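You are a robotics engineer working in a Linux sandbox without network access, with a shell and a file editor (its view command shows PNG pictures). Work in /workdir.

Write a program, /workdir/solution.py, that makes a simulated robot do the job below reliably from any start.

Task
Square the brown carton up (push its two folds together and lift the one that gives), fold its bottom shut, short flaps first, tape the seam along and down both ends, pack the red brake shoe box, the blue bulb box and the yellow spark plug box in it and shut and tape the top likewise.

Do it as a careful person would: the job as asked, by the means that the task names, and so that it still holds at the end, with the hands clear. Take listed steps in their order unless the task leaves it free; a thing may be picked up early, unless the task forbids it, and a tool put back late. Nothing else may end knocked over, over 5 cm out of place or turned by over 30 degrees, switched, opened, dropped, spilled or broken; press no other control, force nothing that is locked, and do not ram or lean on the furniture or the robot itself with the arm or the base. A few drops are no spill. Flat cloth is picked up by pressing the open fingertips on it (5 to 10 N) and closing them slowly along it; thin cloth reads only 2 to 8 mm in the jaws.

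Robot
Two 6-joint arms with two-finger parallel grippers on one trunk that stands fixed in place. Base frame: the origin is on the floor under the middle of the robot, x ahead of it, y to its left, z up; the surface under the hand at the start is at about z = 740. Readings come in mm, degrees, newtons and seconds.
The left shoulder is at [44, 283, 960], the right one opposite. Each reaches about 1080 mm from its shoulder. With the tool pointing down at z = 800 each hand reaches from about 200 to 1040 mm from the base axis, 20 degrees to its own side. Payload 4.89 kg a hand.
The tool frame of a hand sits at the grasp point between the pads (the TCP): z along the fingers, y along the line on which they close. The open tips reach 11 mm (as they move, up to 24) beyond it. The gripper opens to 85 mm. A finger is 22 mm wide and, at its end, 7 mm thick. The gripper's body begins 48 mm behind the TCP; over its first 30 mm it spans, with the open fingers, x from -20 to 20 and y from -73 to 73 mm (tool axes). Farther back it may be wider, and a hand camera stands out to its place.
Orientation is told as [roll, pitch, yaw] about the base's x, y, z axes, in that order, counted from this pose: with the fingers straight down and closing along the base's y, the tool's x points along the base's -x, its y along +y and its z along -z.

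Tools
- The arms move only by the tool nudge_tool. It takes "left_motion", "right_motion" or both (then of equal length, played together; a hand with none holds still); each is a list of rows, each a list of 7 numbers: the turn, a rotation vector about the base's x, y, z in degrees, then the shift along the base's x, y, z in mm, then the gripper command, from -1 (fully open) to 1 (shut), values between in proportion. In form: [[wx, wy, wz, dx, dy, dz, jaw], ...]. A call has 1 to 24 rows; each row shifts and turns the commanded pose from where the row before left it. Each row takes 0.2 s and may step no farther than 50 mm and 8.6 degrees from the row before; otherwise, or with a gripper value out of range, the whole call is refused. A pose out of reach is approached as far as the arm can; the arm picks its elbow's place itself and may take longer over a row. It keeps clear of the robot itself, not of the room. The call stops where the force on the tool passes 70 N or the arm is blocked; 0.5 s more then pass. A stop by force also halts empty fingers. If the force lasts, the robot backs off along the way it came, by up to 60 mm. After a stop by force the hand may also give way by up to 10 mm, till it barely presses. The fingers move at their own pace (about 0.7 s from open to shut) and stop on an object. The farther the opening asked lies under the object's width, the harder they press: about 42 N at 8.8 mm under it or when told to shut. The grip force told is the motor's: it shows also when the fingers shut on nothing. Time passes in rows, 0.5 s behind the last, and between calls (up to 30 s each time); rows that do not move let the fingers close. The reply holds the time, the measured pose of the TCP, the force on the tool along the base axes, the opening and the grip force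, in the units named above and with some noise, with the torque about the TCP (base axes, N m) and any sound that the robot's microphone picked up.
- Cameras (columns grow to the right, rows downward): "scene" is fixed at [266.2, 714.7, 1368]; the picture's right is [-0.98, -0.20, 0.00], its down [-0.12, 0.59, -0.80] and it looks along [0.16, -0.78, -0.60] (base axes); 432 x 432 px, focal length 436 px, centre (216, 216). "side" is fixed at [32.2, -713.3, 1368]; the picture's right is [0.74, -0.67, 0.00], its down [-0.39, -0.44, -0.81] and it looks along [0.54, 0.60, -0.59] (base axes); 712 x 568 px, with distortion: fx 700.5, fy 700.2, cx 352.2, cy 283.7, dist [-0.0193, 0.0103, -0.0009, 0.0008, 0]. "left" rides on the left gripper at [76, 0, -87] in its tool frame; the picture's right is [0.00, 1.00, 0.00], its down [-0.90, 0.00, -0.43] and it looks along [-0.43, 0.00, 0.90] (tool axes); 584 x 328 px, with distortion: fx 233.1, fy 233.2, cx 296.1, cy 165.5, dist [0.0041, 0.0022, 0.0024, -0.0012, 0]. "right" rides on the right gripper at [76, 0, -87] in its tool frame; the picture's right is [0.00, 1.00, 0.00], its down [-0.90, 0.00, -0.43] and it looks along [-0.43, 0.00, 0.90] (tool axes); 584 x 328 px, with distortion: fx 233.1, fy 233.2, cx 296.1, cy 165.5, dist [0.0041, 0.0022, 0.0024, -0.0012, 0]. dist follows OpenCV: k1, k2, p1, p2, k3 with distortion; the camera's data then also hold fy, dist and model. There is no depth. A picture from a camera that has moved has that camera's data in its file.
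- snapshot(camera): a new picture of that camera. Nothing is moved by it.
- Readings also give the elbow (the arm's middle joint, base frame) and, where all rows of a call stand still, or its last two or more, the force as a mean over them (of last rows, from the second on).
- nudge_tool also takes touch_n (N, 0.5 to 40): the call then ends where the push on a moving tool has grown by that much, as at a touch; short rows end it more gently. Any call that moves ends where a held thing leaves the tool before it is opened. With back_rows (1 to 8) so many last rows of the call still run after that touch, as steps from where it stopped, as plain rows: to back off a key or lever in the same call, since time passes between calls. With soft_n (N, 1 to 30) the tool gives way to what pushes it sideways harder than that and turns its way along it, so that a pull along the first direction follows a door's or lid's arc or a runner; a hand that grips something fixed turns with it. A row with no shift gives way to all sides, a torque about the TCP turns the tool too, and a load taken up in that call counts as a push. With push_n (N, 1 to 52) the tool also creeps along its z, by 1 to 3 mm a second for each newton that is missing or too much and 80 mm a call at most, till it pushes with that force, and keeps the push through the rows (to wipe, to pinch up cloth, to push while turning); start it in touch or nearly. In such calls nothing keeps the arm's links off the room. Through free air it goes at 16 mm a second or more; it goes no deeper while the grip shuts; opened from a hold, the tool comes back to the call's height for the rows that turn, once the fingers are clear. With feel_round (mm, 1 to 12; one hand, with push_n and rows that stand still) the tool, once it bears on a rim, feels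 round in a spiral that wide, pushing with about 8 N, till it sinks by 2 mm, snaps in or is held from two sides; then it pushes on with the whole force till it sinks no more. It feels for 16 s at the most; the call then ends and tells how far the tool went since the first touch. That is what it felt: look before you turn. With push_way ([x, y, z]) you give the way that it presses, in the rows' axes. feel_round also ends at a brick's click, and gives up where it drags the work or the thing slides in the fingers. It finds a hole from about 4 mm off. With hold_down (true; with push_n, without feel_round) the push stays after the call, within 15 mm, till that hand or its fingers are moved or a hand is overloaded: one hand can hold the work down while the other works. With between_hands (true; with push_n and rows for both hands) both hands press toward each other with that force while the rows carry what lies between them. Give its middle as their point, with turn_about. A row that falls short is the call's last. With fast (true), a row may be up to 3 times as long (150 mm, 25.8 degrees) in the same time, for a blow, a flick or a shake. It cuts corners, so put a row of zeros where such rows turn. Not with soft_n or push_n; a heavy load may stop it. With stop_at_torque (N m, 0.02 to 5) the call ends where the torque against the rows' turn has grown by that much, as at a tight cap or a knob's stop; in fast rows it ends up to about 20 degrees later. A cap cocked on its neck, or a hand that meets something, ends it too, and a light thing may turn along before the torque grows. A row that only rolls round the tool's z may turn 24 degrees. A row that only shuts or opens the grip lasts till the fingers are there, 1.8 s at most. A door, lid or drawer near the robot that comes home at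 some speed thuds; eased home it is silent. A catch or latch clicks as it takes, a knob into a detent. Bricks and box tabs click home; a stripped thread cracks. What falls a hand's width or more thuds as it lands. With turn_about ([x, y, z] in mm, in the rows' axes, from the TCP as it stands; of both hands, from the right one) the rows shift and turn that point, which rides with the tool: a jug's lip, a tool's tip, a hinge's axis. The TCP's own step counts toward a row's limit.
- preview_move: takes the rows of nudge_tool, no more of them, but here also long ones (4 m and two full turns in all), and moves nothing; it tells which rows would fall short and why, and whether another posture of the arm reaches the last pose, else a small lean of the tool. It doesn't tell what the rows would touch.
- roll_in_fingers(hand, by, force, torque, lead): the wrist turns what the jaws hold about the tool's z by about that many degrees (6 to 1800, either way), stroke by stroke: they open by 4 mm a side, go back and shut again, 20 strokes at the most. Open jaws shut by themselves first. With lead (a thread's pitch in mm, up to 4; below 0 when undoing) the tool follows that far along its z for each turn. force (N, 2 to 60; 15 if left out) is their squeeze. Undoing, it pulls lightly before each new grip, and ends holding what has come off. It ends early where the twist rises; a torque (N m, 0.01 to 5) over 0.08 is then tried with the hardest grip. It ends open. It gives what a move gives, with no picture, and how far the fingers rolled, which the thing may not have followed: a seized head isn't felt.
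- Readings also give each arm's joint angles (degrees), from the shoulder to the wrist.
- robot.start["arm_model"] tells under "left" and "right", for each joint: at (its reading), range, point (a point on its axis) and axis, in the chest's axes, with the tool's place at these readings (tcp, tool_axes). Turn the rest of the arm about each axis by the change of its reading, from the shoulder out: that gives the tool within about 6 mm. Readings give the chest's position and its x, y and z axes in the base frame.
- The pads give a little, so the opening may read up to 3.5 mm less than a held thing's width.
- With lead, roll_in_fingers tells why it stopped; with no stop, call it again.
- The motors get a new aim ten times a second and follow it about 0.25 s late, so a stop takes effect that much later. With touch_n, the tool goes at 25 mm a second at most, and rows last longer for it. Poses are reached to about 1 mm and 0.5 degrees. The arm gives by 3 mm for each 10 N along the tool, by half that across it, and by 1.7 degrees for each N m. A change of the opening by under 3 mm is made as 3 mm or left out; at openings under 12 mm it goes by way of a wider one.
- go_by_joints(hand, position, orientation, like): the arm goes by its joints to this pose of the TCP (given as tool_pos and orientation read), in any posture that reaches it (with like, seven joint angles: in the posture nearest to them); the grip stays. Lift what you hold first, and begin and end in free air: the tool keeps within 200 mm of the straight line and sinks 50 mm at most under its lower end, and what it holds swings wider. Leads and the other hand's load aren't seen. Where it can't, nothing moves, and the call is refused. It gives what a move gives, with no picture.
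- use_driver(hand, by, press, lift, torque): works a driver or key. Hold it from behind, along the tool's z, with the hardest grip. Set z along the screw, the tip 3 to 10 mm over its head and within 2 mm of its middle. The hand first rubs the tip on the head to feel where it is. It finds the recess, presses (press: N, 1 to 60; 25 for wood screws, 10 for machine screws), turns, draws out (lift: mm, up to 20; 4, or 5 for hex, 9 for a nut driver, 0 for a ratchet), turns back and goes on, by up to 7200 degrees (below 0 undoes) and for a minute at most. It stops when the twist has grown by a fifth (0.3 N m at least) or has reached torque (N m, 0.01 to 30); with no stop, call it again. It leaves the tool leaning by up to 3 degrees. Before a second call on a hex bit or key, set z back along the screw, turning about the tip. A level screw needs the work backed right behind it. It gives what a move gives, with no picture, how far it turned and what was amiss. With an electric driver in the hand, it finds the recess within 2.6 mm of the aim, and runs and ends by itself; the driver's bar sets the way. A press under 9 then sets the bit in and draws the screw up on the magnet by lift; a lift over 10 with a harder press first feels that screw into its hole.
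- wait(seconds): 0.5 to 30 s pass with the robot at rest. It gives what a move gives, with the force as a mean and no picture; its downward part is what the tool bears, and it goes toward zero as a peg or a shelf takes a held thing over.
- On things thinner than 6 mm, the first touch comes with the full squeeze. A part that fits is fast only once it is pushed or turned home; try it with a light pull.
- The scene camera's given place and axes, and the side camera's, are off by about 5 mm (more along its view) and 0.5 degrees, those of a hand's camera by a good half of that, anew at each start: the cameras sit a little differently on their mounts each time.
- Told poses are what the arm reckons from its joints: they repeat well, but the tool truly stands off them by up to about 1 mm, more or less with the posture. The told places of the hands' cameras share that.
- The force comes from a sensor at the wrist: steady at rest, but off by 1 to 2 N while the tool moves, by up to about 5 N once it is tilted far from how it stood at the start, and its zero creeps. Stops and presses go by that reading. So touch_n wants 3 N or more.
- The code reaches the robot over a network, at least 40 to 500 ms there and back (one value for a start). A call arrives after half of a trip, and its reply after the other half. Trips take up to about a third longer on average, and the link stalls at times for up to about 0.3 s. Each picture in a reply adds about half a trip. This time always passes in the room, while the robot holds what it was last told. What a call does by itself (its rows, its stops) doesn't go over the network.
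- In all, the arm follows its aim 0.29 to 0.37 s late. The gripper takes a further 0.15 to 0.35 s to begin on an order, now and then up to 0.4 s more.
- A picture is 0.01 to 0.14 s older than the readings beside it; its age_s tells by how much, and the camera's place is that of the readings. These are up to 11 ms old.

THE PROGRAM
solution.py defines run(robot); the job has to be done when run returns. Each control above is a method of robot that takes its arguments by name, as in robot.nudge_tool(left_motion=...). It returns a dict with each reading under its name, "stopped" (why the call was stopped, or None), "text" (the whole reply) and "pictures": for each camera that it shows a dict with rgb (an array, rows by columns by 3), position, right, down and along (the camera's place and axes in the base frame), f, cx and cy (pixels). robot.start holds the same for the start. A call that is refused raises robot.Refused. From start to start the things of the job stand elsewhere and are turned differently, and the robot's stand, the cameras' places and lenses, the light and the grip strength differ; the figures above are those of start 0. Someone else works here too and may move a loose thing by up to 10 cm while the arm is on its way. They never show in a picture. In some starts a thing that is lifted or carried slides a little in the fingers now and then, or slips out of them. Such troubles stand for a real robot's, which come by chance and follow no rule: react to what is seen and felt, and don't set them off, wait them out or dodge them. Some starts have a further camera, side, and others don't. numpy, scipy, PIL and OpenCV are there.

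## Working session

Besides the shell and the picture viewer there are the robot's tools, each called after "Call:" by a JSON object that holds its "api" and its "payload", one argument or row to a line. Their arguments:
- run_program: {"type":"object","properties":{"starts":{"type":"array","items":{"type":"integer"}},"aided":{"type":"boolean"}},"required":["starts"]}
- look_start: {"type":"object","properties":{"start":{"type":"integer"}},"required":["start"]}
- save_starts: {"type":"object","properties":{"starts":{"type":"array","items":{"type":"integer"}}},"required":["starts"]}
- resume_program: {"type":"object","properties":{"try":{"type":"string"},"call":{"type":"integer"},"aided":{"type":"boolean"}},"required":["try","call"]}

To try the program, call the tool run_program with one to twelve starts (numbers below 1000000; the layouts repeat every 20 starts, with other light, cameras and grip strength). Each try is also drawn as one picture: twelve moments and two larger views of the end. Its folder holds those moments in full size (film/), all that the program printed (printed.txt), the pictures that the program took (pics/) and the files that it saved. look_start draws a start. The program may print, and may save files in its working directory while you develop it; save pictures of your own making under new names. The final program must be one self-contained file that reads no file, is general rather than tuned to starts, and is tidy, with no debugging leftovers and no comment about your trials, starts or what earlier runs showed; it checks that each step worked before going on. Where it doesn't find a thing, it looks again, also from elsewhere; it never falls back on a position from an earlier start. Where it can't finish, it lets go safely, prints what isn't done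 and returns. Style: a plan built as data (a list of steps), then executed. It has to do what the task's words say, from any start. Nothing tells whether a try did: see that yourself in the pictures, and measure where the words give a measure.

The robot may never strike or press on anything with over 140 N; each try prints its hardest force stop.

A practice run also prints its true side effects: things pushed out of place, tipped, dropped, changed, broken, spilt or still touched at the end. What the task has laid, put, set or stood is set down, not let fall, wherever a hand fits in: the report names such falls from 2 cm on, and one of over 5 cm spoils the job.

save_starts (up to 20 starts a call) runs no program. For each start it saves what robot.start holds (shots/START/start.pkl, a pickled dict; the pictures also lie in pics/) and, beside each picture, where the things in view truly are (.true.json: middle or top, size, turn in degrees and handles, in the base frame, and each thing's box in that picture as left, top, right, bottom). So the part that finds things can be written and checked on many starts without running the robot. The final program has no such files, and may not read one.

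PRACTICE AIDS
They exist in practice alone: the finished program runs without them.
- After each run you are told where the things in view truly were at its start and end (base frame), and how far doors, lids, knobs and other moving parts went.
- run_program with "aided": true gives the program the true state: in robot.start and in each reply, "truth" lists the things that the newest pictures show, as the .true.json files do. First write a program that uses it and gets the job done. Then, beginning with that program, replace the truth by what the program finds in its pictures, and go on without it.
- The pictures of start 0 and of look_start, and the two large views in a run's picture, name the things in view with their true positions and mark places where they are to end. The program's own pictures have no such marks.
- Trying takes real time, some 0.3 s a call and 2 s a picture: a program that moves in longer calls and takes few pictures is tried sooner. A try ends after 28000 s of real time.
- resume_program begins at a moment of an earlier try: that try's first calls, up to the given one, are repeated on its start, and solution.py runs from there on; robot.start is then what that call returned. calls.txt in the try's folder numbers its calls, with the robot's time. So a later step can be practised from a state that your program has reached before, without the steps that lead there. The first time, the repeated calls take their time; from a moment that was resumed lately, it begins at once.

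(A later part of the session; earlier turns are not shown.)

```bash
cd /workdir; cat dev/things.py
```

```text
# ---------------------------------------------------------------- the things and the ways to handle them

CARD = 3.5
LONG, SHORT, FLAP = 240.0, 170.0, 85.0
LONG_HINGE, SHORT_HINGE = 50.5, 47.0
BOTTOM, TOP = 0, 1
SHORT_FLAPS, LONG_FLAPS = 0, 1
ROLL_WITH_END_UP = {BOTTOM: 180, TOP: 0}
RIM_HEIGHT = {BOTTOM: 2 * LONG_HINGE + FLAP, TOP: 2 * LONG_HINGE + CARD}
# Card springs back: how far each pair of flaps is pushed (less over the packed boxes), and where it then rests.
PUSHED_TO = {(BOTTOM, SHORT_FLAPS): 133, (TOP, SHORT_FLAPS): 110, (BOTTOM, LONG_FLAPS): 90, (TOP, LONG_FLAPS): 90}
RESTS_AT = {(BOTTOM, SHORT_FLAPS): 88, (TOP, SHORT_FLAPS): 71, (BOTTOM, LONG_FLAPS): 53, (TOP, LONG_FLAPS): 53}
# From this angle on, one long flap keeps the short flaps down.
COVERING = 55
FLAT = 3
FOOTPRINT = cuboid(np.linspace(-124, 124, 7), np.linspace(-89, 89, 5), (0,))

# The gun's frame: x along the handle toward the head, y toward the roll, z along the roller's axis.
GUN = [('handle', np.vstack([cuboid((-55, 76), (-11, 11), (-10, 10)), cuboid((-55, 76), (-5, 5), (-16, 16))])),
       ('roll', drum(130.5, 26, 53, (-24, 24))), ('handle', drum(130.5, 26, 35.5, (26,)))]
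GUN_HEIGHT, GUN_NOSE, HANDLE_WIDTH = 29.0, 243.0, 22.0
# The rounded handle as the camera of the hand that holds it sees it.
EDGES_APART, EDGES_HEIGHT, HANDLE_END = 20.0, 13.6, vec(68, 0, 16.3)
GUN_SPHERES = vec((-42, 0, 0, 20), (-10, 0, 0, 20), (22, 0, 0, 20), (131, 26, 0, 59), (192, -13, 0, 34),
                  (224, -26, 16, 20), (224, -26, -16, 20))
# The hand leans back from the head, the more the better for taping, with a fingertip just short of the roll.
GUN_GRIPS = [aim((77 - 11 * cosd(a) - 21 * sind(a), 0, 4), X * sind(a) - Z * cosd(a), -X) for a in range(22, -1, -2)]
ROLLER, ROLLER_RADIUS = vec(235, -33, 0), 12.5

BOARD_HEIGHT = 18.0
LEAFLET_FOOT = pose((-96, 0, 0), rot(Y, 27))
LEAFLET = [('paper', place(LEAFLET_FOOT, cuboid((0,), (-210, 210), (0, 297))))]
BOX_SIZES = {'red': (115, 56, 36), 'blue': (78, 46, 44), 'yellow': (90, 28, 27)}
# Where each box goes so that the hand fits in beside it: x, y, yaw and roll in the carton, and the grip's offset.
PACKING = {'red': (-53, -11, -56, -5, 14), 'blue': (57, -18, -127, 8, 8), 'yellow': (-3, 32, 139, -8, -20)}


def leaning_parts(angle):
    """The carton on its lower long wall, with its short walls lifted by `angle` toward +x."""
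    lower = cuboid((-121, 121), (-134, 134), (2,))
    return [('card', np.vstack([lower, lower + (SHORT * cosd(angle), 0, max(SHORT * sind(angle) - 2, 7))]))]


def carton_parts(roll, folds):
    """The panels of the squared carton over its place on the table; x runs along the long walls.

    `folds[end, kind, side]` are the angles of the flaps."""
    panels = []
    for kind, (out, across, half, wide, hinge) in enumerate(((X, Y, LONG / 2, SHORT / 2, SHORT_HINGE),
                                                             (Y, X, SHORT / 2, LONG / 2, LONG_HINGE))):
        for side in (0, 1):
            axes = np.array([(2 * side - 1) * out, across, Z])
            panels.append(cuboid((half, half + CARD), (-wide - CARD, wide + CARD), (-hinge, hinge)) @ axes)
            for end in (BOTTOM, TOP):
                flap = place(pose((half, 0, hinge), rot(Y, -folds[end, kind, side])),
                             cuboid((0, CARD), (-wide, wide), (0, FLAP)))
                panels.append(flap * (1, 1, 2 * end - 1) @ axes)
    turned = np.array(panels) @ rot(X, roll).T
    return [('open card', panel - turned[..., 2].min() * Z) for panel in turned]


def middle_height(roll, folds):
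    return carton_parts(roll, folds)[0][1][:, 2].mean()


def block_round(T, parts):
    corners = np.vstack([points for _, points in parts])
    return Block(T @ pose((corners.min(0) + corners.max(0)) / 2), np.ptp(corners, axis=0) / 2)


def riding(spheres, grip):
    """Spheres of a held thing, in the frame of the tool that stands at `grip` in the thing's frame."""
    return np.column_stack([place(inv(grip), spheres[:, :3]), spheres[:, 3]])


def backed(T, distance):
    return T @ pose((0, 0, -distance))


def fingertips(point, outward, lean, width, up=Z):
    """The hand leaning from `up` toward `outward`, camera outside, the inner edge of both tips at `point`."""
    T = aim(point, -up * cosd(lean) - outward * sind(lean), outward)
    return T @ pose((FINGER / 2, 0, -tip_length(width)))


def squaring_hands(angle):
    """Hand poses at the low fold and at the rising fold, in the frame of the carton's lower long wall.

    On its way up the second hand turns so that one finger comes to bear on the top wall: from there on it
    holds the carton by itself."""
    lean = np.clip(angle - 65, 0, 30)
    squeeze = np.interp(angle, (8, 15, 25), (16, 8, 0))
    rise = 22 * sind(lean)
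    low = vec(-121 + squeeze + rise * cosd(angle) - np.interp(angle, (20, 70), (0, 3)), 0, 1 + rise)
    tilt, twist = np.interp(angle, (40, 68), (0, 26)), np.interp(angle, (68, 88), (0, 60))
    depth = np.interp(angle, (0, 30, 70, 86, 92, 110, 135), (15, 22, 20, 20, 25, 25, 23.5))
    height = max(1, 2 * CARD + SHORT * sind(angle) - depth)
    at_corner = SHORT * cosd(angle) + CARD * sind(angle) - (depth - CARD) * sind(tilt) * sind(twist)
    on_wall = ((height - CARD) * cosd(angle) + CARD) / sind(angle) if angle > 60 else at_corner
    high = vec(120 + max(at_corner, on_wall) - squeeze, 22 - 18 * sind(tilt), height)
    turned = pose(high, rot(Z, -twist) @ rot(X, -tilt)) @ fingertips(vec(0, -25, 0), X, 0, 50)
    return np.array([fingertips(low, -X, lean, 60), turned])


def clamp_hands(height, tilt, gap_mm):
    """Hand poses on the two end walls at a height over the carton's place, tilted about its length."""
    return np.array([fingertips(s * X * (LONG / 2 + CARD + gap_mm) + height * Z, s * X, 30, 70, rot(X, tilt) @ Z)
                     for s in (-1, 1)])


def flap_hands(kind, angle, gap_mm=0.0):
    """Hand poses on two facing flaps folded in by `angle`, from the middle of the long flaps' hinges (the rim)."""
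    axis, half, height = (Y, SHORT / 2, 0) if kind == LONG_FLAPS else (X, LONG / 2, SHORT_HINGE - LONG_HINGE)
    radius = np.interp(angle, (0, 60), (70, 60))
    lean = np.interp(angle, (0, 60, 90, 135), (12, 24, 24, 24) if kind == LONG_FLAPS else (6, 16, 18, 12))
    out = half - radius * sind(angle) + (CARD + gap_mm) * cosd(angle)
    up = height + radius * cosd(angle) + (CARD + gap_mm) * sind(angle)
    return np.array([fingertips(s * out * axis + up * Z, s * axis, lean, 50) for s in (-1, 1)])


def keeping_hand(up):
    """The hand that keeps both short flaps down, a finger on each, beside the long flap on the rim's +y side."""
    return fingertips(vec(0, 22, up), Y, 6, WIDE)


def gun_at(along, up, lean):
    """The gun's pose with its roller's axis at (along, up) from the rim, rolling toward the rim's +x."""
    return aim(vec(along, 0, up), Y, X * sind(lean) - Z * cosd(lean)) @ pose(-ROLLER)


def holding_hand(along, stagger, radius, lean, angle=90):
    """The pose (from the rim) and the opening that keep a fingertip on the same spot of each long flap as it shuts.

    The spots are `radius` from the hinges and `stagger` before and behind `along`, so that the hand can lean aside."""
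    across = SHORT / 2 - radius * sind(angle) + CARD * cosd(angle)
    width = min(2 * np.hypot(stagger, across) - 7, WIDE)
    middle = vec(along, 0, radius * cosd(angle) + CARD * sind(angle))
    return fingertips(middle, -unit((across, stagger, 0)), lean, width) @ pose(-FINGER * X), width


def wrung(hold, angle):
    """The tool's pose in the gun's frame with the fingers turned against the handle, about the roller's axis."""
    return pose(hold[:3, 3], rot(Z, angle) @ hold[:3, :3])


AT_END, ON_SEAM = LONG / 2 + CARD + ROLLER_RADIUS, CARD + ROLLER_RADIUS
# The roller's straight runs: from and to (along, up), the way that it presses, and the gun's lean.
FIRST_END = ((-AT_END, -56), (-AT_END, -4), (1, 0), 5)
SEAM = ((-117, ON_SEAM), (120, ON_SEAM), (0, -1), -20)
SECOND_END = ((AT_END, -6), (AT_END, -56), (-1, 0), -60)
# Its stops in free air, as along, up and lean.
GUN_ARRIVES = (-AT_END - 30, -8, -2)
ROUND_FIRST_EDGE = [(-AT_END - 12, -4, 5), (-AT_END - 12, 32, -4)]
ROUND_SECOND_EDGE = [(120, ON_SEAM + 12, -20), (AT_END + 16, ON_SEAM + 8, -45), (AT_END + 16, -6, -60)]
GUN_LEAVES = [(AT_END + 10, -48, -56), (AT_END + 16, 10, -50), (AT_END + 20, 110, -35)]
# The other hand holds the flaps shut till the roller is on them, and steadies the carton for the second end.
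FIRST_HOLD, FIRST_HOLD_UNTIL = (80, 29, 62, 45), -78
SECOND_HOLD, SECOND_HOLD_FROM = (-85, 0, 44, 15), 80


def box_grip(hue, size):
    """The tool's pose in a box's frame."""
    return pose((PACKING[hue][4], 0, size[2] / 2 + tip_length(size[1]) - 20), DOWN)


def packed_pose(hue, size, way):
    """A box's pose just over the floor of the upright carton, in one of four mirrored layouts."""
    x, y, yaw, roll, _ = PACKING[hue]
    T = pose((x, y, 2 * CARD + 3 + size[2] / 2 + size[1] / 2 * sind(abs(roll))), rot(Z, yaw) @ rot(X, roll))
    return pose(R=rot(Z, 180 * (way // 2))) @ (MIRROR @ T @ MIRROR if way % 2 else T)


class Ground:
    """A map of the table top: how far each spot is from the edge and from anything that lies on it."""
    CELL, HEIGHT = 5.0, 75.0
    CORNER = vec(100, -1150, TABLE)

    def __init__(self, pictures, carton, gun):
        cells = self.CORNER + self.CELL * np.stack([*np.mgrid[:250, :380], np.zeros((250, 380))], -1)
        green = np.max([p.sample(p.hues['table'] * (p.light > -0.7), cells) for p in pictures], 0) > 0.6
        green = ndimage.binary_opening(ndimage.binary_closing(green), iterations=2)
        labels, _ = ndimage.label(ndimage.binary_opening(green, np.ones((13, 13))))
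        areas = np.bincount(labels[labels > 0])
        spots = cells[np.isin(labels, np.flatnonzero(areas > areas.max() / 8))]
        (x, y), size, yaw = cv2.minAreaRect(np.float32(spots[:, :2]))
        self.table = Block(flat_pose(x, y, yaw, TABLE - 100), (size[0] / 2, size[1] / 2, 100))
        self.front, self.back = np.percentile(spots[:, 0], (0.2, 99.8))
        taken = ~green & (self.table.distance(cells - 100 * Z) < -15) & (carton.distance(cells + 5 * Z) > 14)
        taken = ndimage.binary_opening(taken) | (gun.distance(cells + GUN_HEIGHT * Z) < 0)
        self.free = self.CELL * (ndimage.distance_transform_edt(~taken) - ndimage.distance_transform_edt(taken))

    def beside(self, points):
        index = np.nan_to_num((points - self.CORNER)[..., :2]) / self.CELL
        return ndimage.map_coordinates(self.free, np.moveaxis(index, -1, 0), order=1, mode='nearest')

    def distance(self, points):
        beside, over = self.beside(points), points[..., 2] - TABLE - self.HEIGHT
        return np.hypot(np.maximum(beside, 0), np.maximum(over, 0)) + np.minimum(np.maximum(beside, over), 0)

    def overhang(self, frames, outline):
        """For each frame, how far a footprint sticks out over the table's edge."""
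        return np.maximum(self.table.distance(place(frames, outline) - 100 * Z).max(-1), 0)

    def room_for(self, frames, outline):
        return np.minimum(self.beside(place(frames, outline)).min(-1), 45 - 0.8 * self.overhang(frames, outline))


class Thing:
    """Something on the table: its painted parts over a level pose, and where it was last seen."""

    def __init__(self, name, parts, hue, area, least, spin):
        self.name, self.parts, self.hue, self.area, self.least, self.spin = name, parts, hue, area, least, spin
        self.place = self.shape = None

    def reshape(self, *shape):
        self.shape = shape

    def shapes(self):
        """The shapes in which it may be found, the likeliest first."""
        return [self.shape or ()]

    def twins(self, T):
        """The poses that look the same as T."""
        return [T]

    def looks(self):
        return self.parts

    def corners(self):
        return np.vstack([points for _, points in self.parts])

    def middle(self):
        """Where, on the table, the middle of its patch of colour lies."""
        return self.parts[0][1].mean(0) * (1, 1, 0)

    def distance(self, points):
        return np.min([block_round(self.place, [part]).distance(points) for part in self.parts], 0)

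    def best_fit(self, pictures, within):
        """The best pose no farther than `within` from the last, the weight that it covers and how well it fits."""
        patches = [T for p in pictures for T in p.patches(self.hue, TABLE + 0.7 * self.corners()[:, 2].max(), *self.area)]
        seeds = [T @ pose(-self.middle()) for T in spun(patches, self.spin)]
        if self.place is not None:
            seeds = [self.place] + [T for T in seeds if apart(T, self.place)[0] < within]
        return fit(pictures, self.looks(), seeds, np.clip(np.ptp(self.corners()[:, 0]) / 12, 8, 30))

    def spot(self, pictures, within=140, shapes=None):
        """Find it in whichever shape fits best; the first has the benefit of the doubt. False if none fits."""
        before, found = self.shape or (), []
        for i, shape in enumerate(shapes or self.shapes()):
            self.reshape(*shape)
            T, total, quality = self.best_fit(pictures, within)
            if quality >= self.least:
                found.append((total * (1 if i else 1.03), T, shape))
        if not found:
            self.reshape(*before)
            return False
        _, T, shape = max(found, key=lambda f: f[0])
        self.reshape(*shape)
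        self.place = T if self.place is None else min(self.twins(T), key=lambda twin: apart(twin, self.place)[1])
        return True


class Carton(Thing):
    """Leaning at first, by an angle that is FLAT when it lies folded; then a square tube, rolled about its length."""

    def __init__(self):
        super().__init__('carton', None, 'card', (1.5e4, 3e5), 0.55, 90)
        self.reshape(FLAT, 0, np.zeros((2, 2, 2)))
        self.maybe = []

    def reshape(self, *shape):
        self.shape = self.lean, self.roll, self.folds = shape
        self.parts = carton_parts(self.roll, self.folds) if self.lean == 90 else leaning_parts(self.lean)

    def shapes(self):
        return [self.shape] + [s for s in self.maybe if not all(map(np.array_equal, s, self.shape))]

    def folded(self, flaps, angle):
        """Its shape with some flaps, an index into its folds, at another angle."""
        folds = self.folds.copy()
        folds[flaps] = angle
        return self.lean, self.roll, folds

    def twins(self, T):
        return [T, T @ pose(2 * self.middle(), rot(Z, 180))]

    def middle(self):
        return block_round(pose(), self.parts).T[:3, 3] * (1, 1, 0)

    def distance(self, points):
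        return block_round(self.place, self.parts).distance(points)

    def rim(self, end):
        return self.place @ pose(RIM_HEIGHT[end] * Z)

    def tell_sides(self, pictures):
        """The flat carton's outline is the same both ways round: the slots between its upper flaps tell which."""
        def slot_depth(T):
            depths = []
            for v, p in itertools.product((*range(-125, -55, 10), *range(65, 135, 10)), pictures):
                across = place(T, [(u, v, 11) for u in np.arange(38, 63)])
                if p.sample(p.hues['card'], across[[0, -1]]).min() > 0.5:
                    light = p.sample(p.light, across)
                    depths.append(np.median(light) - light.min())
            return np.mean(depths or [0])

        self.place = max(self.twins(self.place), key=slot_depth)

    def tape_seen(self, end, pictures):
        """For the first end, the seam and the second end: the share of it that is more orange than the card beside it."""
        def yellowness(picture, points):
            return -picture.sample(picture.blueness, place(self.rim(end), points), np.nan)

        runs = [cuboid((s * (LONG / 2 + CARD),), (0,), np.arange(-30, -5, 4)) for s in (-1, 1)]
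        shares = []
        for points, facing in ((runs[0], -X), (cuboid(np.arange(-110, 111, 10), (0,), (CARD,)), Z), (runs[1], X)):
            gains = [np.fmax(yellowness(p, points + 9 * Y), yellowness(p, points - 9 * Y))
                     - np.fmin(yellowness(p, points + 48 * Y), yellowness(p, points - 48 * Y))
                     for p in pictures if (place(inv(self.rim(end)), p.told[:3, 3]) - points[0]) @ facing > 20]
            shares.append(np.mean(np.any(np.array(gains) > 0.12, 0)))
        return shares


class Gun(Thing):
    """`hold` is the tool's pose in the gun's frame, and `home` where the gun was first taken from."""
    hand, width, opening, squeeze, spheres = 'right', HANDLE_WIDTH, 45.0, SHUT, GUN_SPHERES

    def __init__(self):
        super().__init__('tape gun', moved(pose(GUN_HEIGHT * Z), GUN), 'red', (1500, 6000), 0.4, 180)
        self.body = pose(GUN_HEIGHT * Z)
        self.grip = self.hold = self.home = self.wring = None

    def spot(self, pictures, within=140, shapes=None):
        """Near the shoulder the elbow allows less lean."""
        if not super().spot(pictures, within, shapes):
            return False
        elbow = joints_for(self.hand, self.place @ self.body @ np.array(GUN_GRIPS))[:, 2]
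        self.grip = GUN_GRIPS[np.nanargmin(np.maximum(elbow, JOINT_RANGE[2, 1] - 3))]
        return True

    def way_up(self):
        """Held level, its weight would turn it in the fingers: so the handle is drawn up till it hangs head down."""
        x = self.grip[0, 3]
        return [pose((x, 0, (GUN_NOSE - x) * sind(a) - GUN_HEIGHT * (1 - cosd(a)) + under_nose), rot(Y, a)) @ pose(-x * X)
                for a, under_nose in ((0, 0), (12, 1), (24, 2), (36, 3), (48, 14), (60, 30), (70, 110))]

    def see_hold(self, picture, tool):
        """See how it sits in the fingers, from the two edges of the handle and the place where it meets the roll."""
        rows, middle = np.arange(4, 205), int(picture.K[0, 2])
        slope = np.abs(ndimage.gaussian_filter(picture.rgb @ vec(1, -1, 0), (1, 1.2), order=(0, 1))) + 1e-3

        def edge(side):
            rough = 20 + np.argmax(picture.hues['red'][rows, middle + 20 * side::side] < 0.5, 1)
            rough = np.clip(np.polyval(stats.siegelslopes(rough, rows), rows), 20, 200).round().astype(int)
            near = rough[:, None] + np.arange(-4, 5)
            return stats.siegelslopes(np.average(near, 1, slope[rows[:, None], middle + side * near] ** 4), rows)

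        def on_ray(row, depth):
            return place(inv(tool), picture.on_ray((middle, row), depth)) * (1, 0, 1)

        widths = np.add(edge(-1), edge(1))
        a, b = (on_ray(row, picture.K[0, 0] * EDGES_APART / np.polyval(widths, row)) for row in (20, 170))
        edges = aim(a, cross(b - a, Y), b - a) @ pose(-EDGES_HEIGHT * Z)
        roll_shows = np.percentile(picture.blueness[200:, middle - 14:middle + 15], 20, axis=1) < -0.15
        near, far = place(inv(edges), on_ray(200 + np.argmax(roll_shows), vec(0, 100)))
        end = near + (far - near) * (HANDLE_END[2] - near[2]) / (far - near)[2]
        hold = inv(edges @ pose(end - HANDLE_END))
        believable = np.max(np.divide(apart(hold, self.grip), (45, 35))) < 1
        if believable and np.linalg.norm(place(hold @ inv(self.hold), ROLLER) - ROLLER) > 7:
            self.hold = hold


class Box(Thing):
    """A box that lies on the board, the table or the carton's floor, on its back or on its side."""
    hand = 'left'

    def __init__(self, hue):
        super().__init__(hue + ' box', None, hue, (250, 1.1e4), 0.35, 360)
        self.hold = self.home = None
        self.reshape(BOARD_HEIGHT, False)

    def reshape(self, *shape):
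        self.shape = self.level, self.on_side = shape
        self.size = vec(*BOX_SIZES[self.hue])[[0, 2, 1] if self.on_side else [0, 1, 2]]
        self.body = pose((self.level + self.size[2] / 2) * Z)
        self.parts = [(self.hue, place(self.body, centred(self.size)))]
        self.grip, self.width = box_grip(self.hue, self.size), self.size[1]
        self.opening, self.squeeze = min(self.width + 26, WIDE), self.width - 9
        radius = np.hypot(*self.size[1:]) / 2
        self.spheres = np.array([(x, 0, 0, radius) for x in np.linspace(-1, 1, 3) * (self.size[0] - radius) / 2])

    def shapes(self):
        return [self.shape] + [s for s in itertools.product((BOARD_HEIGHT, 0), (False, True)) if s != self.shape]

    def twins(self, T):
        return spun([T], 180)

    def way_up(self):
        return [pose(), pose(120 * Z)]

    def looks(self):
        """Its colour has to end where the box does."""
        return [('not ' + self.hue, place(self.body, centred(self.size + 24)))] + self.parts

    def spot(self, pictures, within=140, shapes=None):
        """A box that is still at its place also lies as it did. Of any other, one picture does not tell the height."""
        before = self.place
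        if shapes is None and before is not None:
            if super().spot(pictures, within, [self.shape]) and apart(before, self.place)[0] < 12:
                return True
            self.place = before
            if len(pictures) == 1:
                return False
        return super().spot(pictures, within, shapes)
```

```bash
cd /workdir; cat dev/places.py dev/sight.py
```

```text
# ---------------------------------------------------------------- choosing where to work

ENOUGH = 40.0
# Standing on its open flaps, the carton turns a little as the long flaps are pressed shut.
SWAY = pose(R=rot(Z, 3))
BOTTOM_SHUT = np.repeat((90, 0), 4).reshape(2, 2, 2)


def by_hand(hands, poses):
    """The poses of each of two hands, from an array of poses whose last index is the hand."""
    return dict(zip(hands, np.moveaxis(np.array(poses), -3, 0)))


def pair_room(poses, hands, widths, blocks):
    """The least clearance of each choice in an array of poses [choice, moment, hand]."""
    return least_room({h: (poses[:, :, i], hand_spheres(w)) for i, (h, w) in enumerate(zip(hands, widths))}, blocks)


def best_place(ground, ys, yaws, tests, cost):
    """The place on the table with the most room under all tests, less its cost; and that score.

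    Each test sees only the places still in the race, and the best few are tried again more finely."""
    choices = flat_pose(*cuboid(ground.front + np.arange(110, 340, 18), ys, yaws).T)
    for _ in range(2):
        room = np.full(len(choices), ENOUGH)
        for test in tests:
            keep = room >= min(np.sort(room)[-160:][0], 0)
            choices = choices[keep]
            room = np.minimum(room[keep], test(choices))
        scores = room - cost(choices)
        best = choices[np.argsort(-scores)[:4]]
        choices = (best[:, None] @ flat_pose(*cuboid((-7, 0, 7), (-7, 0, 7), (-3, 0, 3)).T, z=0)).reshape(-1, 4, 4)
    return best[0], scores.max()


def lifting_place(flat, goal, angle):
    """The carton slides from where it lies to its goal while it is lifted."""
    return slide(flat, goal, np.interp(angle, (15, 60), (0, 1)))


def lifting_hands(flat, goal, angles, mirrored):
    hands = np.array([squaring_hands(a) for a in angles])
    places = np.stack([lifting_place(flat, goal, a) for a in angles], -3)
    return places[..., None, :, :] @ (MIRROR @ hands @ MIRROR if mirrored else hands)


def carrying_hands(start, goal, roll, quarter, tilt, folds, fractions):
    """Hand poses [moment, hand] that carry the clamped carton just over the table and roll it by `quarter`."""
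    hands = [clamp_hands(middle_height(roll + quarter * t, folds) + 15, tilt + quarter * t, -8) for t in fractions]
    return np.stack([slide(start, goal, t) for t in fractions], -3)[..., None, :, :] @ np.array(hands)


def carrying_room(start, goal, roll, quarter, tilt, folds, blocks):
    """Clearance for carrying the carton to each of the goals, and for the hands' ways in and out."""
    path = carrying_hands(start, goal, roll, quarter, tilt, folds, np.linspace(0, 1, 5))
    come, go = (F[:, None, None] @ clamp_hover(middle_height(roll + q, folds), tilt + q)
                for F, q in ((start + 0 * goal, 0), (goal, quarter)))
    return pair_room(np.concatenate([come, path, go], 1), HANDS, (70, 70), blocks)


def clamp_hover(height, tilt):
    return backed(clamp_hands(height, tilt, 38), 30)


def squaring_place(flat, ground, blocks):
    """Where to square and turn the carton; whether the left hand lifts it."""
    def leaning_carton(choices):
        rooms = []
        for angle in (28, 38, 48, 60, 90, 137):
            section = [(u + d * cosd(angle), d * sind(angle)) for u in np.linspace(-124, 124, 7) for d in (0,)]
            section += [(u + d * cosd(angle), d * sind(angle)) for u in (-124, 124) for d in (45, 90, 130, 170)]
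            points = place(lifting_place(flat, choices, angle),
                           [(u, v, z) for u, z in section for v in np.linspace(-136, 136, 5)])
            rooms.append(np.min([blocks[name].distance(points) for name in blocks if name != 'table'], (0, 2)))
        return np.min(rooms, 0) + 15

    def turning(choices):
        level = choices @ pose(R=rot(Z, 180 * mirrored))
        return np.max([np.minimum(*[carrying_room(level, level, roll, -90, tilt, BOTTOM_SHUT, blocks)
                                    for roll in (180, 90)]) for tilt in (30, 45)], 0)

    def lifting(choices):
        hands, high = HANDS[::-1] if mirrored else HANDS, {n: b for n, b in blocks.items() if n != 'table'}
        both = pair_room(lifting_hands(flat, choices, (30, 42, 54, 70, 94), mirrored), hands, (60, 50), high)
        alone = lifting_hands(flat, choices, (115, 137), mirrored)[:, :, 1]
        return np.minimum(both + 10, least_room({hands[1]: (alone, hand_spheres(50))}, high))

    def cost(choices):
        turn = np.abs(wrap(yaw_of(choices) - yaw_of(flat)))
        return 0.02 * np.linalg.norm(choices[:, :2, 3] - flat[:2, 3], axis=1) + 0.06 * turn

    tests = [lambda c: ground.room_for(c, cuboid((-124, 0, 134), (-136, 0, 136), (0,))), leaning_carton, turning, lifting]
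    found = []
    for mirrored in (False, True):
        yaws = np.arange(-90, -55, 10) + 180 * mirrored
        if np.abs(wrap(yaws - yaw_of(flat))).min() < 100:
            found.append((*best_place(ground, np.arange(-340, 20, 18), yaws, tests, cost), mirrored))
    goal, _, mirrored = max(found, key=lambda f: f[1])
    return goal, mirrored


def folding_room(places, end, kind, hands, blocks):
    moments = [pose(60 * Z) @ flap_hands(kind, 0, 20)] + [flap_hands(kind, a) for a in (0, PUSHED_TO[end, kind])]
    if (end, kind) == (TOP, LONG_FLAPS):
        moments += [(flap_hands(kind, COVERING)[0], keeping_hand(up)) for up in (-10, 125)]
    return pair_room((places @ pose(RIM_HEIGHT[end] * Z))[:, None, None] @ np.array(moments), hands, (50, 50), blocks)


def folding_hands(at, end, kind, blocks):
    """Which hand takes which of two facing flaps."""
    return max((HANDS, HANDS[::-1]), key=lambda hands: folding_room(at[None], end, kind, hands, blocks))


def taping_room(places, end, blocks):
    gun = blocks['tape gun']

    def free(stop):
        return gun_at(*stop) @ gun.grip

    def on(run, i):
        return gun_at(*run[i], run[3]) @ wrung(gun.grip, -run[2][0] * gun.wring)

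    first, second = holding_hand(*FIRST_HOLD)[0], holding_hand(*SECOND_HOLD)[0]
    stops = [GUN_ARRIVES, (-AT_END - 16, -56, FIRST_END[3]), *ROUND_FIRST_EDGE]
    moments = [(first, T) for T in (*map(free, stops), on(FIRST_END, 1))]
    moments += [(shifted(first, 25 * Z), free((FIRST_HOLD_UNTIL, ON_SEAM, SEAM[3]))),
                (shifted(second, 50 * Z), free((SECOND_HOLD_FROM, ON_SEAM, SEAM[3])))]
    moments += [(second, T) for T in (on(SEAM, 1), on(SECOND_END, 0), on(SECOND_END, 1), *map(free, GUN_LEAVES))]
    poses = by_hand(HANDS, (places @ pose(RIM_HEIGHT[end] * Z))[:, None, None] @ np.array(moments))
    with_gun = np.vstack([hand_spheres(HANDLE_WIDTH), riding(GUN_SPHERES, gun.grip)])
    return least_room({'left': (poses['left'], hand_spheres(WIDE)), 'right': (poses['right'], with_gun)}, blocks)


def packing_hands(hue, size, way):
    """Tool poses over the carton's place: above it, inside its flaps, over the box's spot, and on it."""
    down = packed_pose(hue, size, way) @ box_grip(hue, size)
    inside = pose((0.6 * down[0, 3], -22 * down[1, 0], down[2, 3] + 48), packed_level(hue, way))
    return np.array([shifted(inside, 160 * Z), inside, shifted(down, 42 * Z), down])


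def packed_level(hue, way):
    return (flat_pose(0, 0, yaw_of(packed_pose(hue, BOX_SIZES[hue], way))) @ pose(R=DOWN))[:3, :3]


def packing_room(places, way, blocks):
    moments = np.array([packing_hands(hue, size, way)[[0, 3]] for hue, size in BOX_SIZES.items()])
    high = {name: b for name, b in blocks.items() if name != 'table'}
    return least_room({'left': (places[:, None, None] @ moments, hand_spheres(56))}, high).min(1)


def closing_tests(ground, blocks):
    """Tests of the room that the carton leaves, at a place, for folding, taping and packing."""
    def folding(choices):
        return np.min([np.max([folding_room(choices, end, kind, hands, blocks) for hands in (HANDS, HANDS[::-1])], 0)
                       for end in (BOTTOM, TOP) for kind in (SHORT_FLAPS, LONG_FLAPS)], 0)

    return [lambda c: ground.room_for(c, FOOTPRINT), lambda c: taping_room(c @ SWAY, BOTTOM, blocks),
            lambda c: taping_room(c, TOP, blocks), folding,
            lambda c: np.max([packing_room(c, way, blocks) for way in range(4)], 0)]


def closing_place(turning, ground, blocks):
    """Where the carton is to stand for folding, taping and packing."""
    def carrying(choices):
        return np.max([carrying_room(turning, choices, 0, 0, t, BOTTOM_SHUT, blocks) for t in (-45, -30, 0, 15)], 0)

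    def cost(choices):
        way = np.linalg.norm(choices[:, :2, 3] - turning[:2, 3], axis=1)
        return 0.01 * way + 0.15 * ground.overhang(choices, FOOTPRINT) + 0.2 * np.abs(yaw_of(choices) + 126)

    return best_place(ground, np.arange(-330, -40, 18), np.arange(-164, -105, 7),
                      closing_tests(ground, blocks) + [carrying], cost)[0]


# ---------------------------------------------------------------- seeing

# Hues as (log red/green, log blue/green), counted from the table's own hue in the same camera.
HUES = {'table': (0, 0), 'card': (0.41, -0.17), 'wood': (0.31, -0.04), 'tape': (0.62, -0.5), 'red': (1.0, 0.09),
        'blue': (-0.1, 0.5), 'yellow': (0.36, -0.7), 'grey': (0.22, 0.15)}
# What a pixel of each hue counts for inside the outline of a part; hues that are not named count against it.
PAINTS = {'card': {'card': 1, 'tape': 1, 'wood': 0, 'grey': 0},
          'open card': {'card': 1, 'tape': 1, 'wood': -0.3, 'grey': -0.5, 'red': 0, 'blue': 0, 'yellow': 0},
          'paper': {'white': 1, 'card': 0.3, 'wood': 0.3, 'tape': 0.3, 'grey': -0.2},
          'handle': {'red': 1, 'grey': 0},
          'roll': {'tape': 1, 'card': 0.2, 'red': 0.2, 'grey': 0},
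          **{hue: {hue: 1, 'white': 0.7, 'grey': 0.2, 'tape': 0, 'card': -0.4, 'wood': -0.7}
             for hue in ('red', 'blue', 'yellow')},
          **{'not ' + hue: {**dict.fromkeys([*HUES, 'white'], 0), hue: -1} for hue in ('red', 'blue', 'yellow')}}


def cuboid(xs, ys, zs):
    return np.array([(x, y, z) for x in xs for y in ys for z in zs], float)


def centred(size):
    return cuboid(*np.outer(size, (-0.5, 0.5)))


def drum(x, y, radius, zs):
    return np.array([(x + radius * cosd(a), y + radius * sind(a), z) for a in range(0, 360, 15) for z in zs])


def fill(canvas, pixels, value):
    hull = cv2.convexHull(np.clip(pixels * 16, -1e5, 1e5).round().astype(np.int32))
    cv2.fillConvexPoly(canvas, hull, value, shift=4)


def hand_parts(width):
    """The palm and the fingers as the hand's own camera sees them, in the tool frame."""
    y, z = width / 2, tip_length(width)
    finger = np.vstack([cuboid((-11, 11), (y, y + 8), (z + 2,)), cuboid((-11, 11), (y, y + 14), (z - 40,))])
    knuckle = np.vstack([cuboid((-11, 15), (y, y + 27), (z - 44,)), cuboid((-11, 15), (10, 64), (-70,))])
    return [cuboid((-20, 20), (-40, 40), (-70, -52))] + [part * (1, s, 1) for part in (finger, knuckle) for s in (-1, 1)]


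def log_colours(rgb):
    red, green, blue = np.log(cv2.GaussianBlur(rgb.astype(np.float32), (0, 0), 0.6) + 6).transpose(2, 0, 1)
    return np.dstack([red - green, blue - green, green])


def table_colour(rgb):
    colours = log_colours(rgb).reshape(-1, 3)
    colours = colours[colours[:, 2] > np.percentile(colours[:, 2], 25)]
    return np.median(colours[colours[:, 0] <= np.percentile(colours[:, 0], 35)], 0)


class Picture:
    """One picture, with each pixel sorted into a hue. `mount` corrects the camera's told pose."""

    def __init__(self, data, table, mount):
        self.told = pose(data['position'], np.column_stack([data['right'], data['down'], data['along']]))
        self.mount = mount
        self.K = vec((data['f'], 0, data['cx'] - 0.5), (0, data.get('fy', data['f']), data['cy'] - 0.5), (0, 0, 1))
        self.size = data['rgb'].shape[1::-1]
        maps = cv2.initUndistortRectifyMap(self.K, vec(*data.get('dist', [0] * 5)), None, self.K, self.size, cv2.CV_32F)
        self.rgb = cv2.remap(np.ascontiguousarray(data['rgb']), *maps, cv2.INTER_CUBIC, borderMode=cv2.BORDER_REPLICATE)
        colours = log_colours(self.rgb) - table
        self.blueness, self.light = colours[..., 1], colours[..., 2]
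        far = np.array([np.hypot(colours[..., 0] - a, colours[..., 1] - b) for a, b in HUES.values()])
        share = np.exp((far.min(0) - far) / 0.025)
        self.hues = dict(zip(HUES, np.float32(share / share.sum(0))))
        pale = self.light + np.clip(3 * (HUES['wood'][0] - colours[..., 0]), 0, 0.3)
        white = np.float32(np.clip((pale - 0.36) / 0.15, 0, 1))
        self.hues['white'] = white * (self.hues['grey'] + self.hues['wood'])
        self.hues.update({hue: self.hues[hue] * (1 - white) for hue in ('grey', 'wood')})
        self.weights, self.clear = {}, np.ones(self.size[::-1], np.float32)
        for points in data['hidden']:
            fill(self.clear, self.project(points), 0)

    def project(self, points):
        T = self.told @ self.mount
        p = (points - T[:3, 3]) @ T[:3, :3] @ self.K.T
        return p[..., :2] / np.maximum(p[..., 2:], 8)

    def rays(self, pixels):
        T = self.told @ self.mount
        return T[:3, 3], unit(np.column_stack([pixels, np.ones(len(pixels))]) @ inv(self.K).T @ T[:3, :3].T)

    def on_ray(self, pixel, depth):
        return place(self.told @ self.mount, np.multiply.outer(depth, inv(self.K) @ vec(*pixel, 1)))

    def on_level(self, pixels, z):
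        """Where the rays through these pixels meet the height z."""
        eye, rays = self.rays(pixels)
        return eye + rays * (z - eye[2]) / np.minimum(rays[:, 2:], -0.05)

    def sample(self, image, points, outside=0.0):
        uv = self.project(points)
        return ndimage.map_coordinates(image, [uv[..., 1], uv[..., 0]], order=1, cval=outside)

    def weight(self, paint):
        """Three layers: the pixels' weights with the edges stressed, their plain weights, and which are in view."""
        if paint not in self.weights:
            weight = sum(PAINTS[paint].get(hue, -1) * share for hue, share in self.hues.items())
            weight = cv2.morphologyEx(weight, cv2.MORPH_CLOSE, np.ones((5, 5), np.uint8)) * self.clear
            around, share = (cv2.GaussianBlur(layer, (0, 0), 12) for layer in (weight, self.clear))
            self.weights[paint] = np.dstack([weight - 0.8 * around * self.clear / (share + 1e-3), weight, self.clear])
        return self.weights[paint]

    def match(self, parts):
        """The layers of the weights, summed over the pixels that the painted convex parts would cover."""
        outlines = [self.project(points) for _, points in parts]
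        corners = np.vstack(outlines)
        low, high = np.clip([corners.min(0), corners.max(0) + 2], 0, self.size).astype(int)
        if (high <= low).any():
            return np.zeros(3)
        paints = list(dict(parts))
        canvas = np.zeros((high - low)[::-1], np.uint8)
        for (paint, _), outline in zip(parts, outlines):
            fill(canvas, outline - low, paints.index(paint) + 1)
        sums = np.zeros(3)
        for i, paint in enumerate(paints):
            mask = np.uint8(canvas == i + 1)
            mean = cv2.mean(self.weight(paint)[low[1]:high[1], low[0]:high[0]], mask)[:3]
            sums += vec(1, 1, not paint.startswith('not ')) * mean * cv2.countNonZero(mask)
        return sums

    def patches(self, hue, z, least, most):
        """Flat poses, lengthwise, of the patches of a hue whose area at the height z is within limits."""
        mask = cv2.morphologyEx(np.uint8(self.hues[hue] > 0.5), cv2.MORPH_OPEN, np.ones((3, 3), np.uint8))
        found = []
        for outline in cv2.findContours(mask, cv2.RETR_EXTERNAL, cv2.CHAIN_APPROX_SIMPLE)[0]:
            points = self.on_level(outline[:, 0], z)[:, :2].astype(np.float32)
            if least < cv2.contourArea(points) < most:
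                (x, y), (w, h), angle = cv2.minAreaRect(points)
                found.append(flat_pose(x, y, angle + 90 * (h > w)))
        return found


def moved(T, parts):
    return [(paint, place(T, points)) for paint, points in parts]


def agreement(pictures, parts):
    """The score of the parts in all pictures, and the mean weight of the pixels under them."""
    score, total, count = sum(p.match(parts) for p in pictures)
    return score, total / max(count, 150)


def climb(score, steps, rounds=(1, 0.25)):
    """The numbers, starting from zeros, that make `score` greatest."""
    best = np.zeros(len(steps))
    for scale in rounds:
        simplex = best + np.vstack([0 * best, np.diag(steps) * scale])
        best = optimize.minimize(lambda p: -score(p), best, method='Nelder-Mead',
                                 options={'initial_simplex': simplex, 'xatol': scale, 'fatol': np.inf}).x
    return best


def fit(pictures, parts, seeds, reach=25.0):
    """The pose, slid and turned from one of the seeds, at which the parts match the pictures best, and its agreement."""
    def refine(T, rounds):
        def at(p):
            return T @ flat_pose(*p, z=0)
        return at(climb(lambda p: agreement(pictures, moved(at(p), parts))[0], (reach, reach, 8), rounds))

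    def best_of(poses, n):
        return sorted(poses, key=lambda T: -agreement(pictures, moved(T, parts))[0])[:n]

    if not seeds:
        return None, 0.0, 0.0
    T = refine(best_of([refine(T, (1,)) for T in best_of(seeds, 4)], 1)[0], (0.3, 0.1))
    return T, *agreement(pictures, moved(T, parts))


def spun(seeds, step):
    return [T @ pose(R=rot(Z, a)) for T in seeds for a in np.arange(0, 360, step)]


def calibrate(pictures, mounts):
    """Correct the cameras' mounts so that the rays to the same spots in different pictures meet."""
    sift, matcher = cv2.SIFT_create(1200, contrastThreshold=0.012, enable_precise_upscale=True), cv2.BFMatcher()
    spots = [sift.detectAndCompute(cv2.cvtColor(p.rgb, cv2.COLOR_RGB2GRAY), None) for p in pictures]

    def meeting(a, on_a, b, on_b):
        (eye_a, ray_a), (eye_b, ray_b) = a.rays(on_a), b.rays(on_b)
        normal = cross(ray_a, ray_b)
        spread = np.linalg.norm(normal, axis=1) + 1e-9
        far = (cross(eye_b - eye_a, ray_b) * normal).sum(1) / spread ** 2
        return normal @ (eye_b - eye_a) / spread / far * a.K[0, 0], eye_a[2] + far * ray_a[:, 2], spread

    pairs = []
    for (a, (at_a, of_a)), (b, (at_b, of_b)) in itertools.combinations(zip(pictures, spots), 2):
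        good = [m for m, n in matcher.knnMatch(of_a, of_b, k=2) if m.distance < 0.75 * n.distance]
        on_a = np.reshape([at_a[m.queryIdx].pt for m in good], (-1, 2))
        on_b = np.reshape([at_b[m.trainIdx].pt for m in good], (-1, 2))
        miss, height, spread = meeting(a, on_a, b, on_b)
        keep = (np.abs(miss) < 10) & (height > TABLE - 40) & (height < TABLE + 280) & (spread > 0.15)
        pairs.append((a, on_a[keep], b, on_b[keep]))

    def misses(p):
        for mount, q in zip(mounts, p.reshape(-1, 6)):
            mount[:] = pose(q[:3], Rotation.from_rotvec(q[3:] / 10, degrees=True).as_matrix())
        return np.concatenate([meeting(*pair)[0] for pair in pairs] + [p / 8])

    rough = optimize.least_squares(misses, np.zeros(6 * len(mounts)), loss='soft_l1', f_scale=0.4).x
    misses(optimize.least_squares(misses, rough, loss='cauchy', f_scale=0.6).x)


def view(eye, target, side):
    """The tool pose that shows a target clear of the fingers, with the camera at `eye` and on the hand's `side`."""
    return aim(eye, np.subtract(target, eye), side) @ inv(pose((76, 0, -87), rot(Y, -10)))
```

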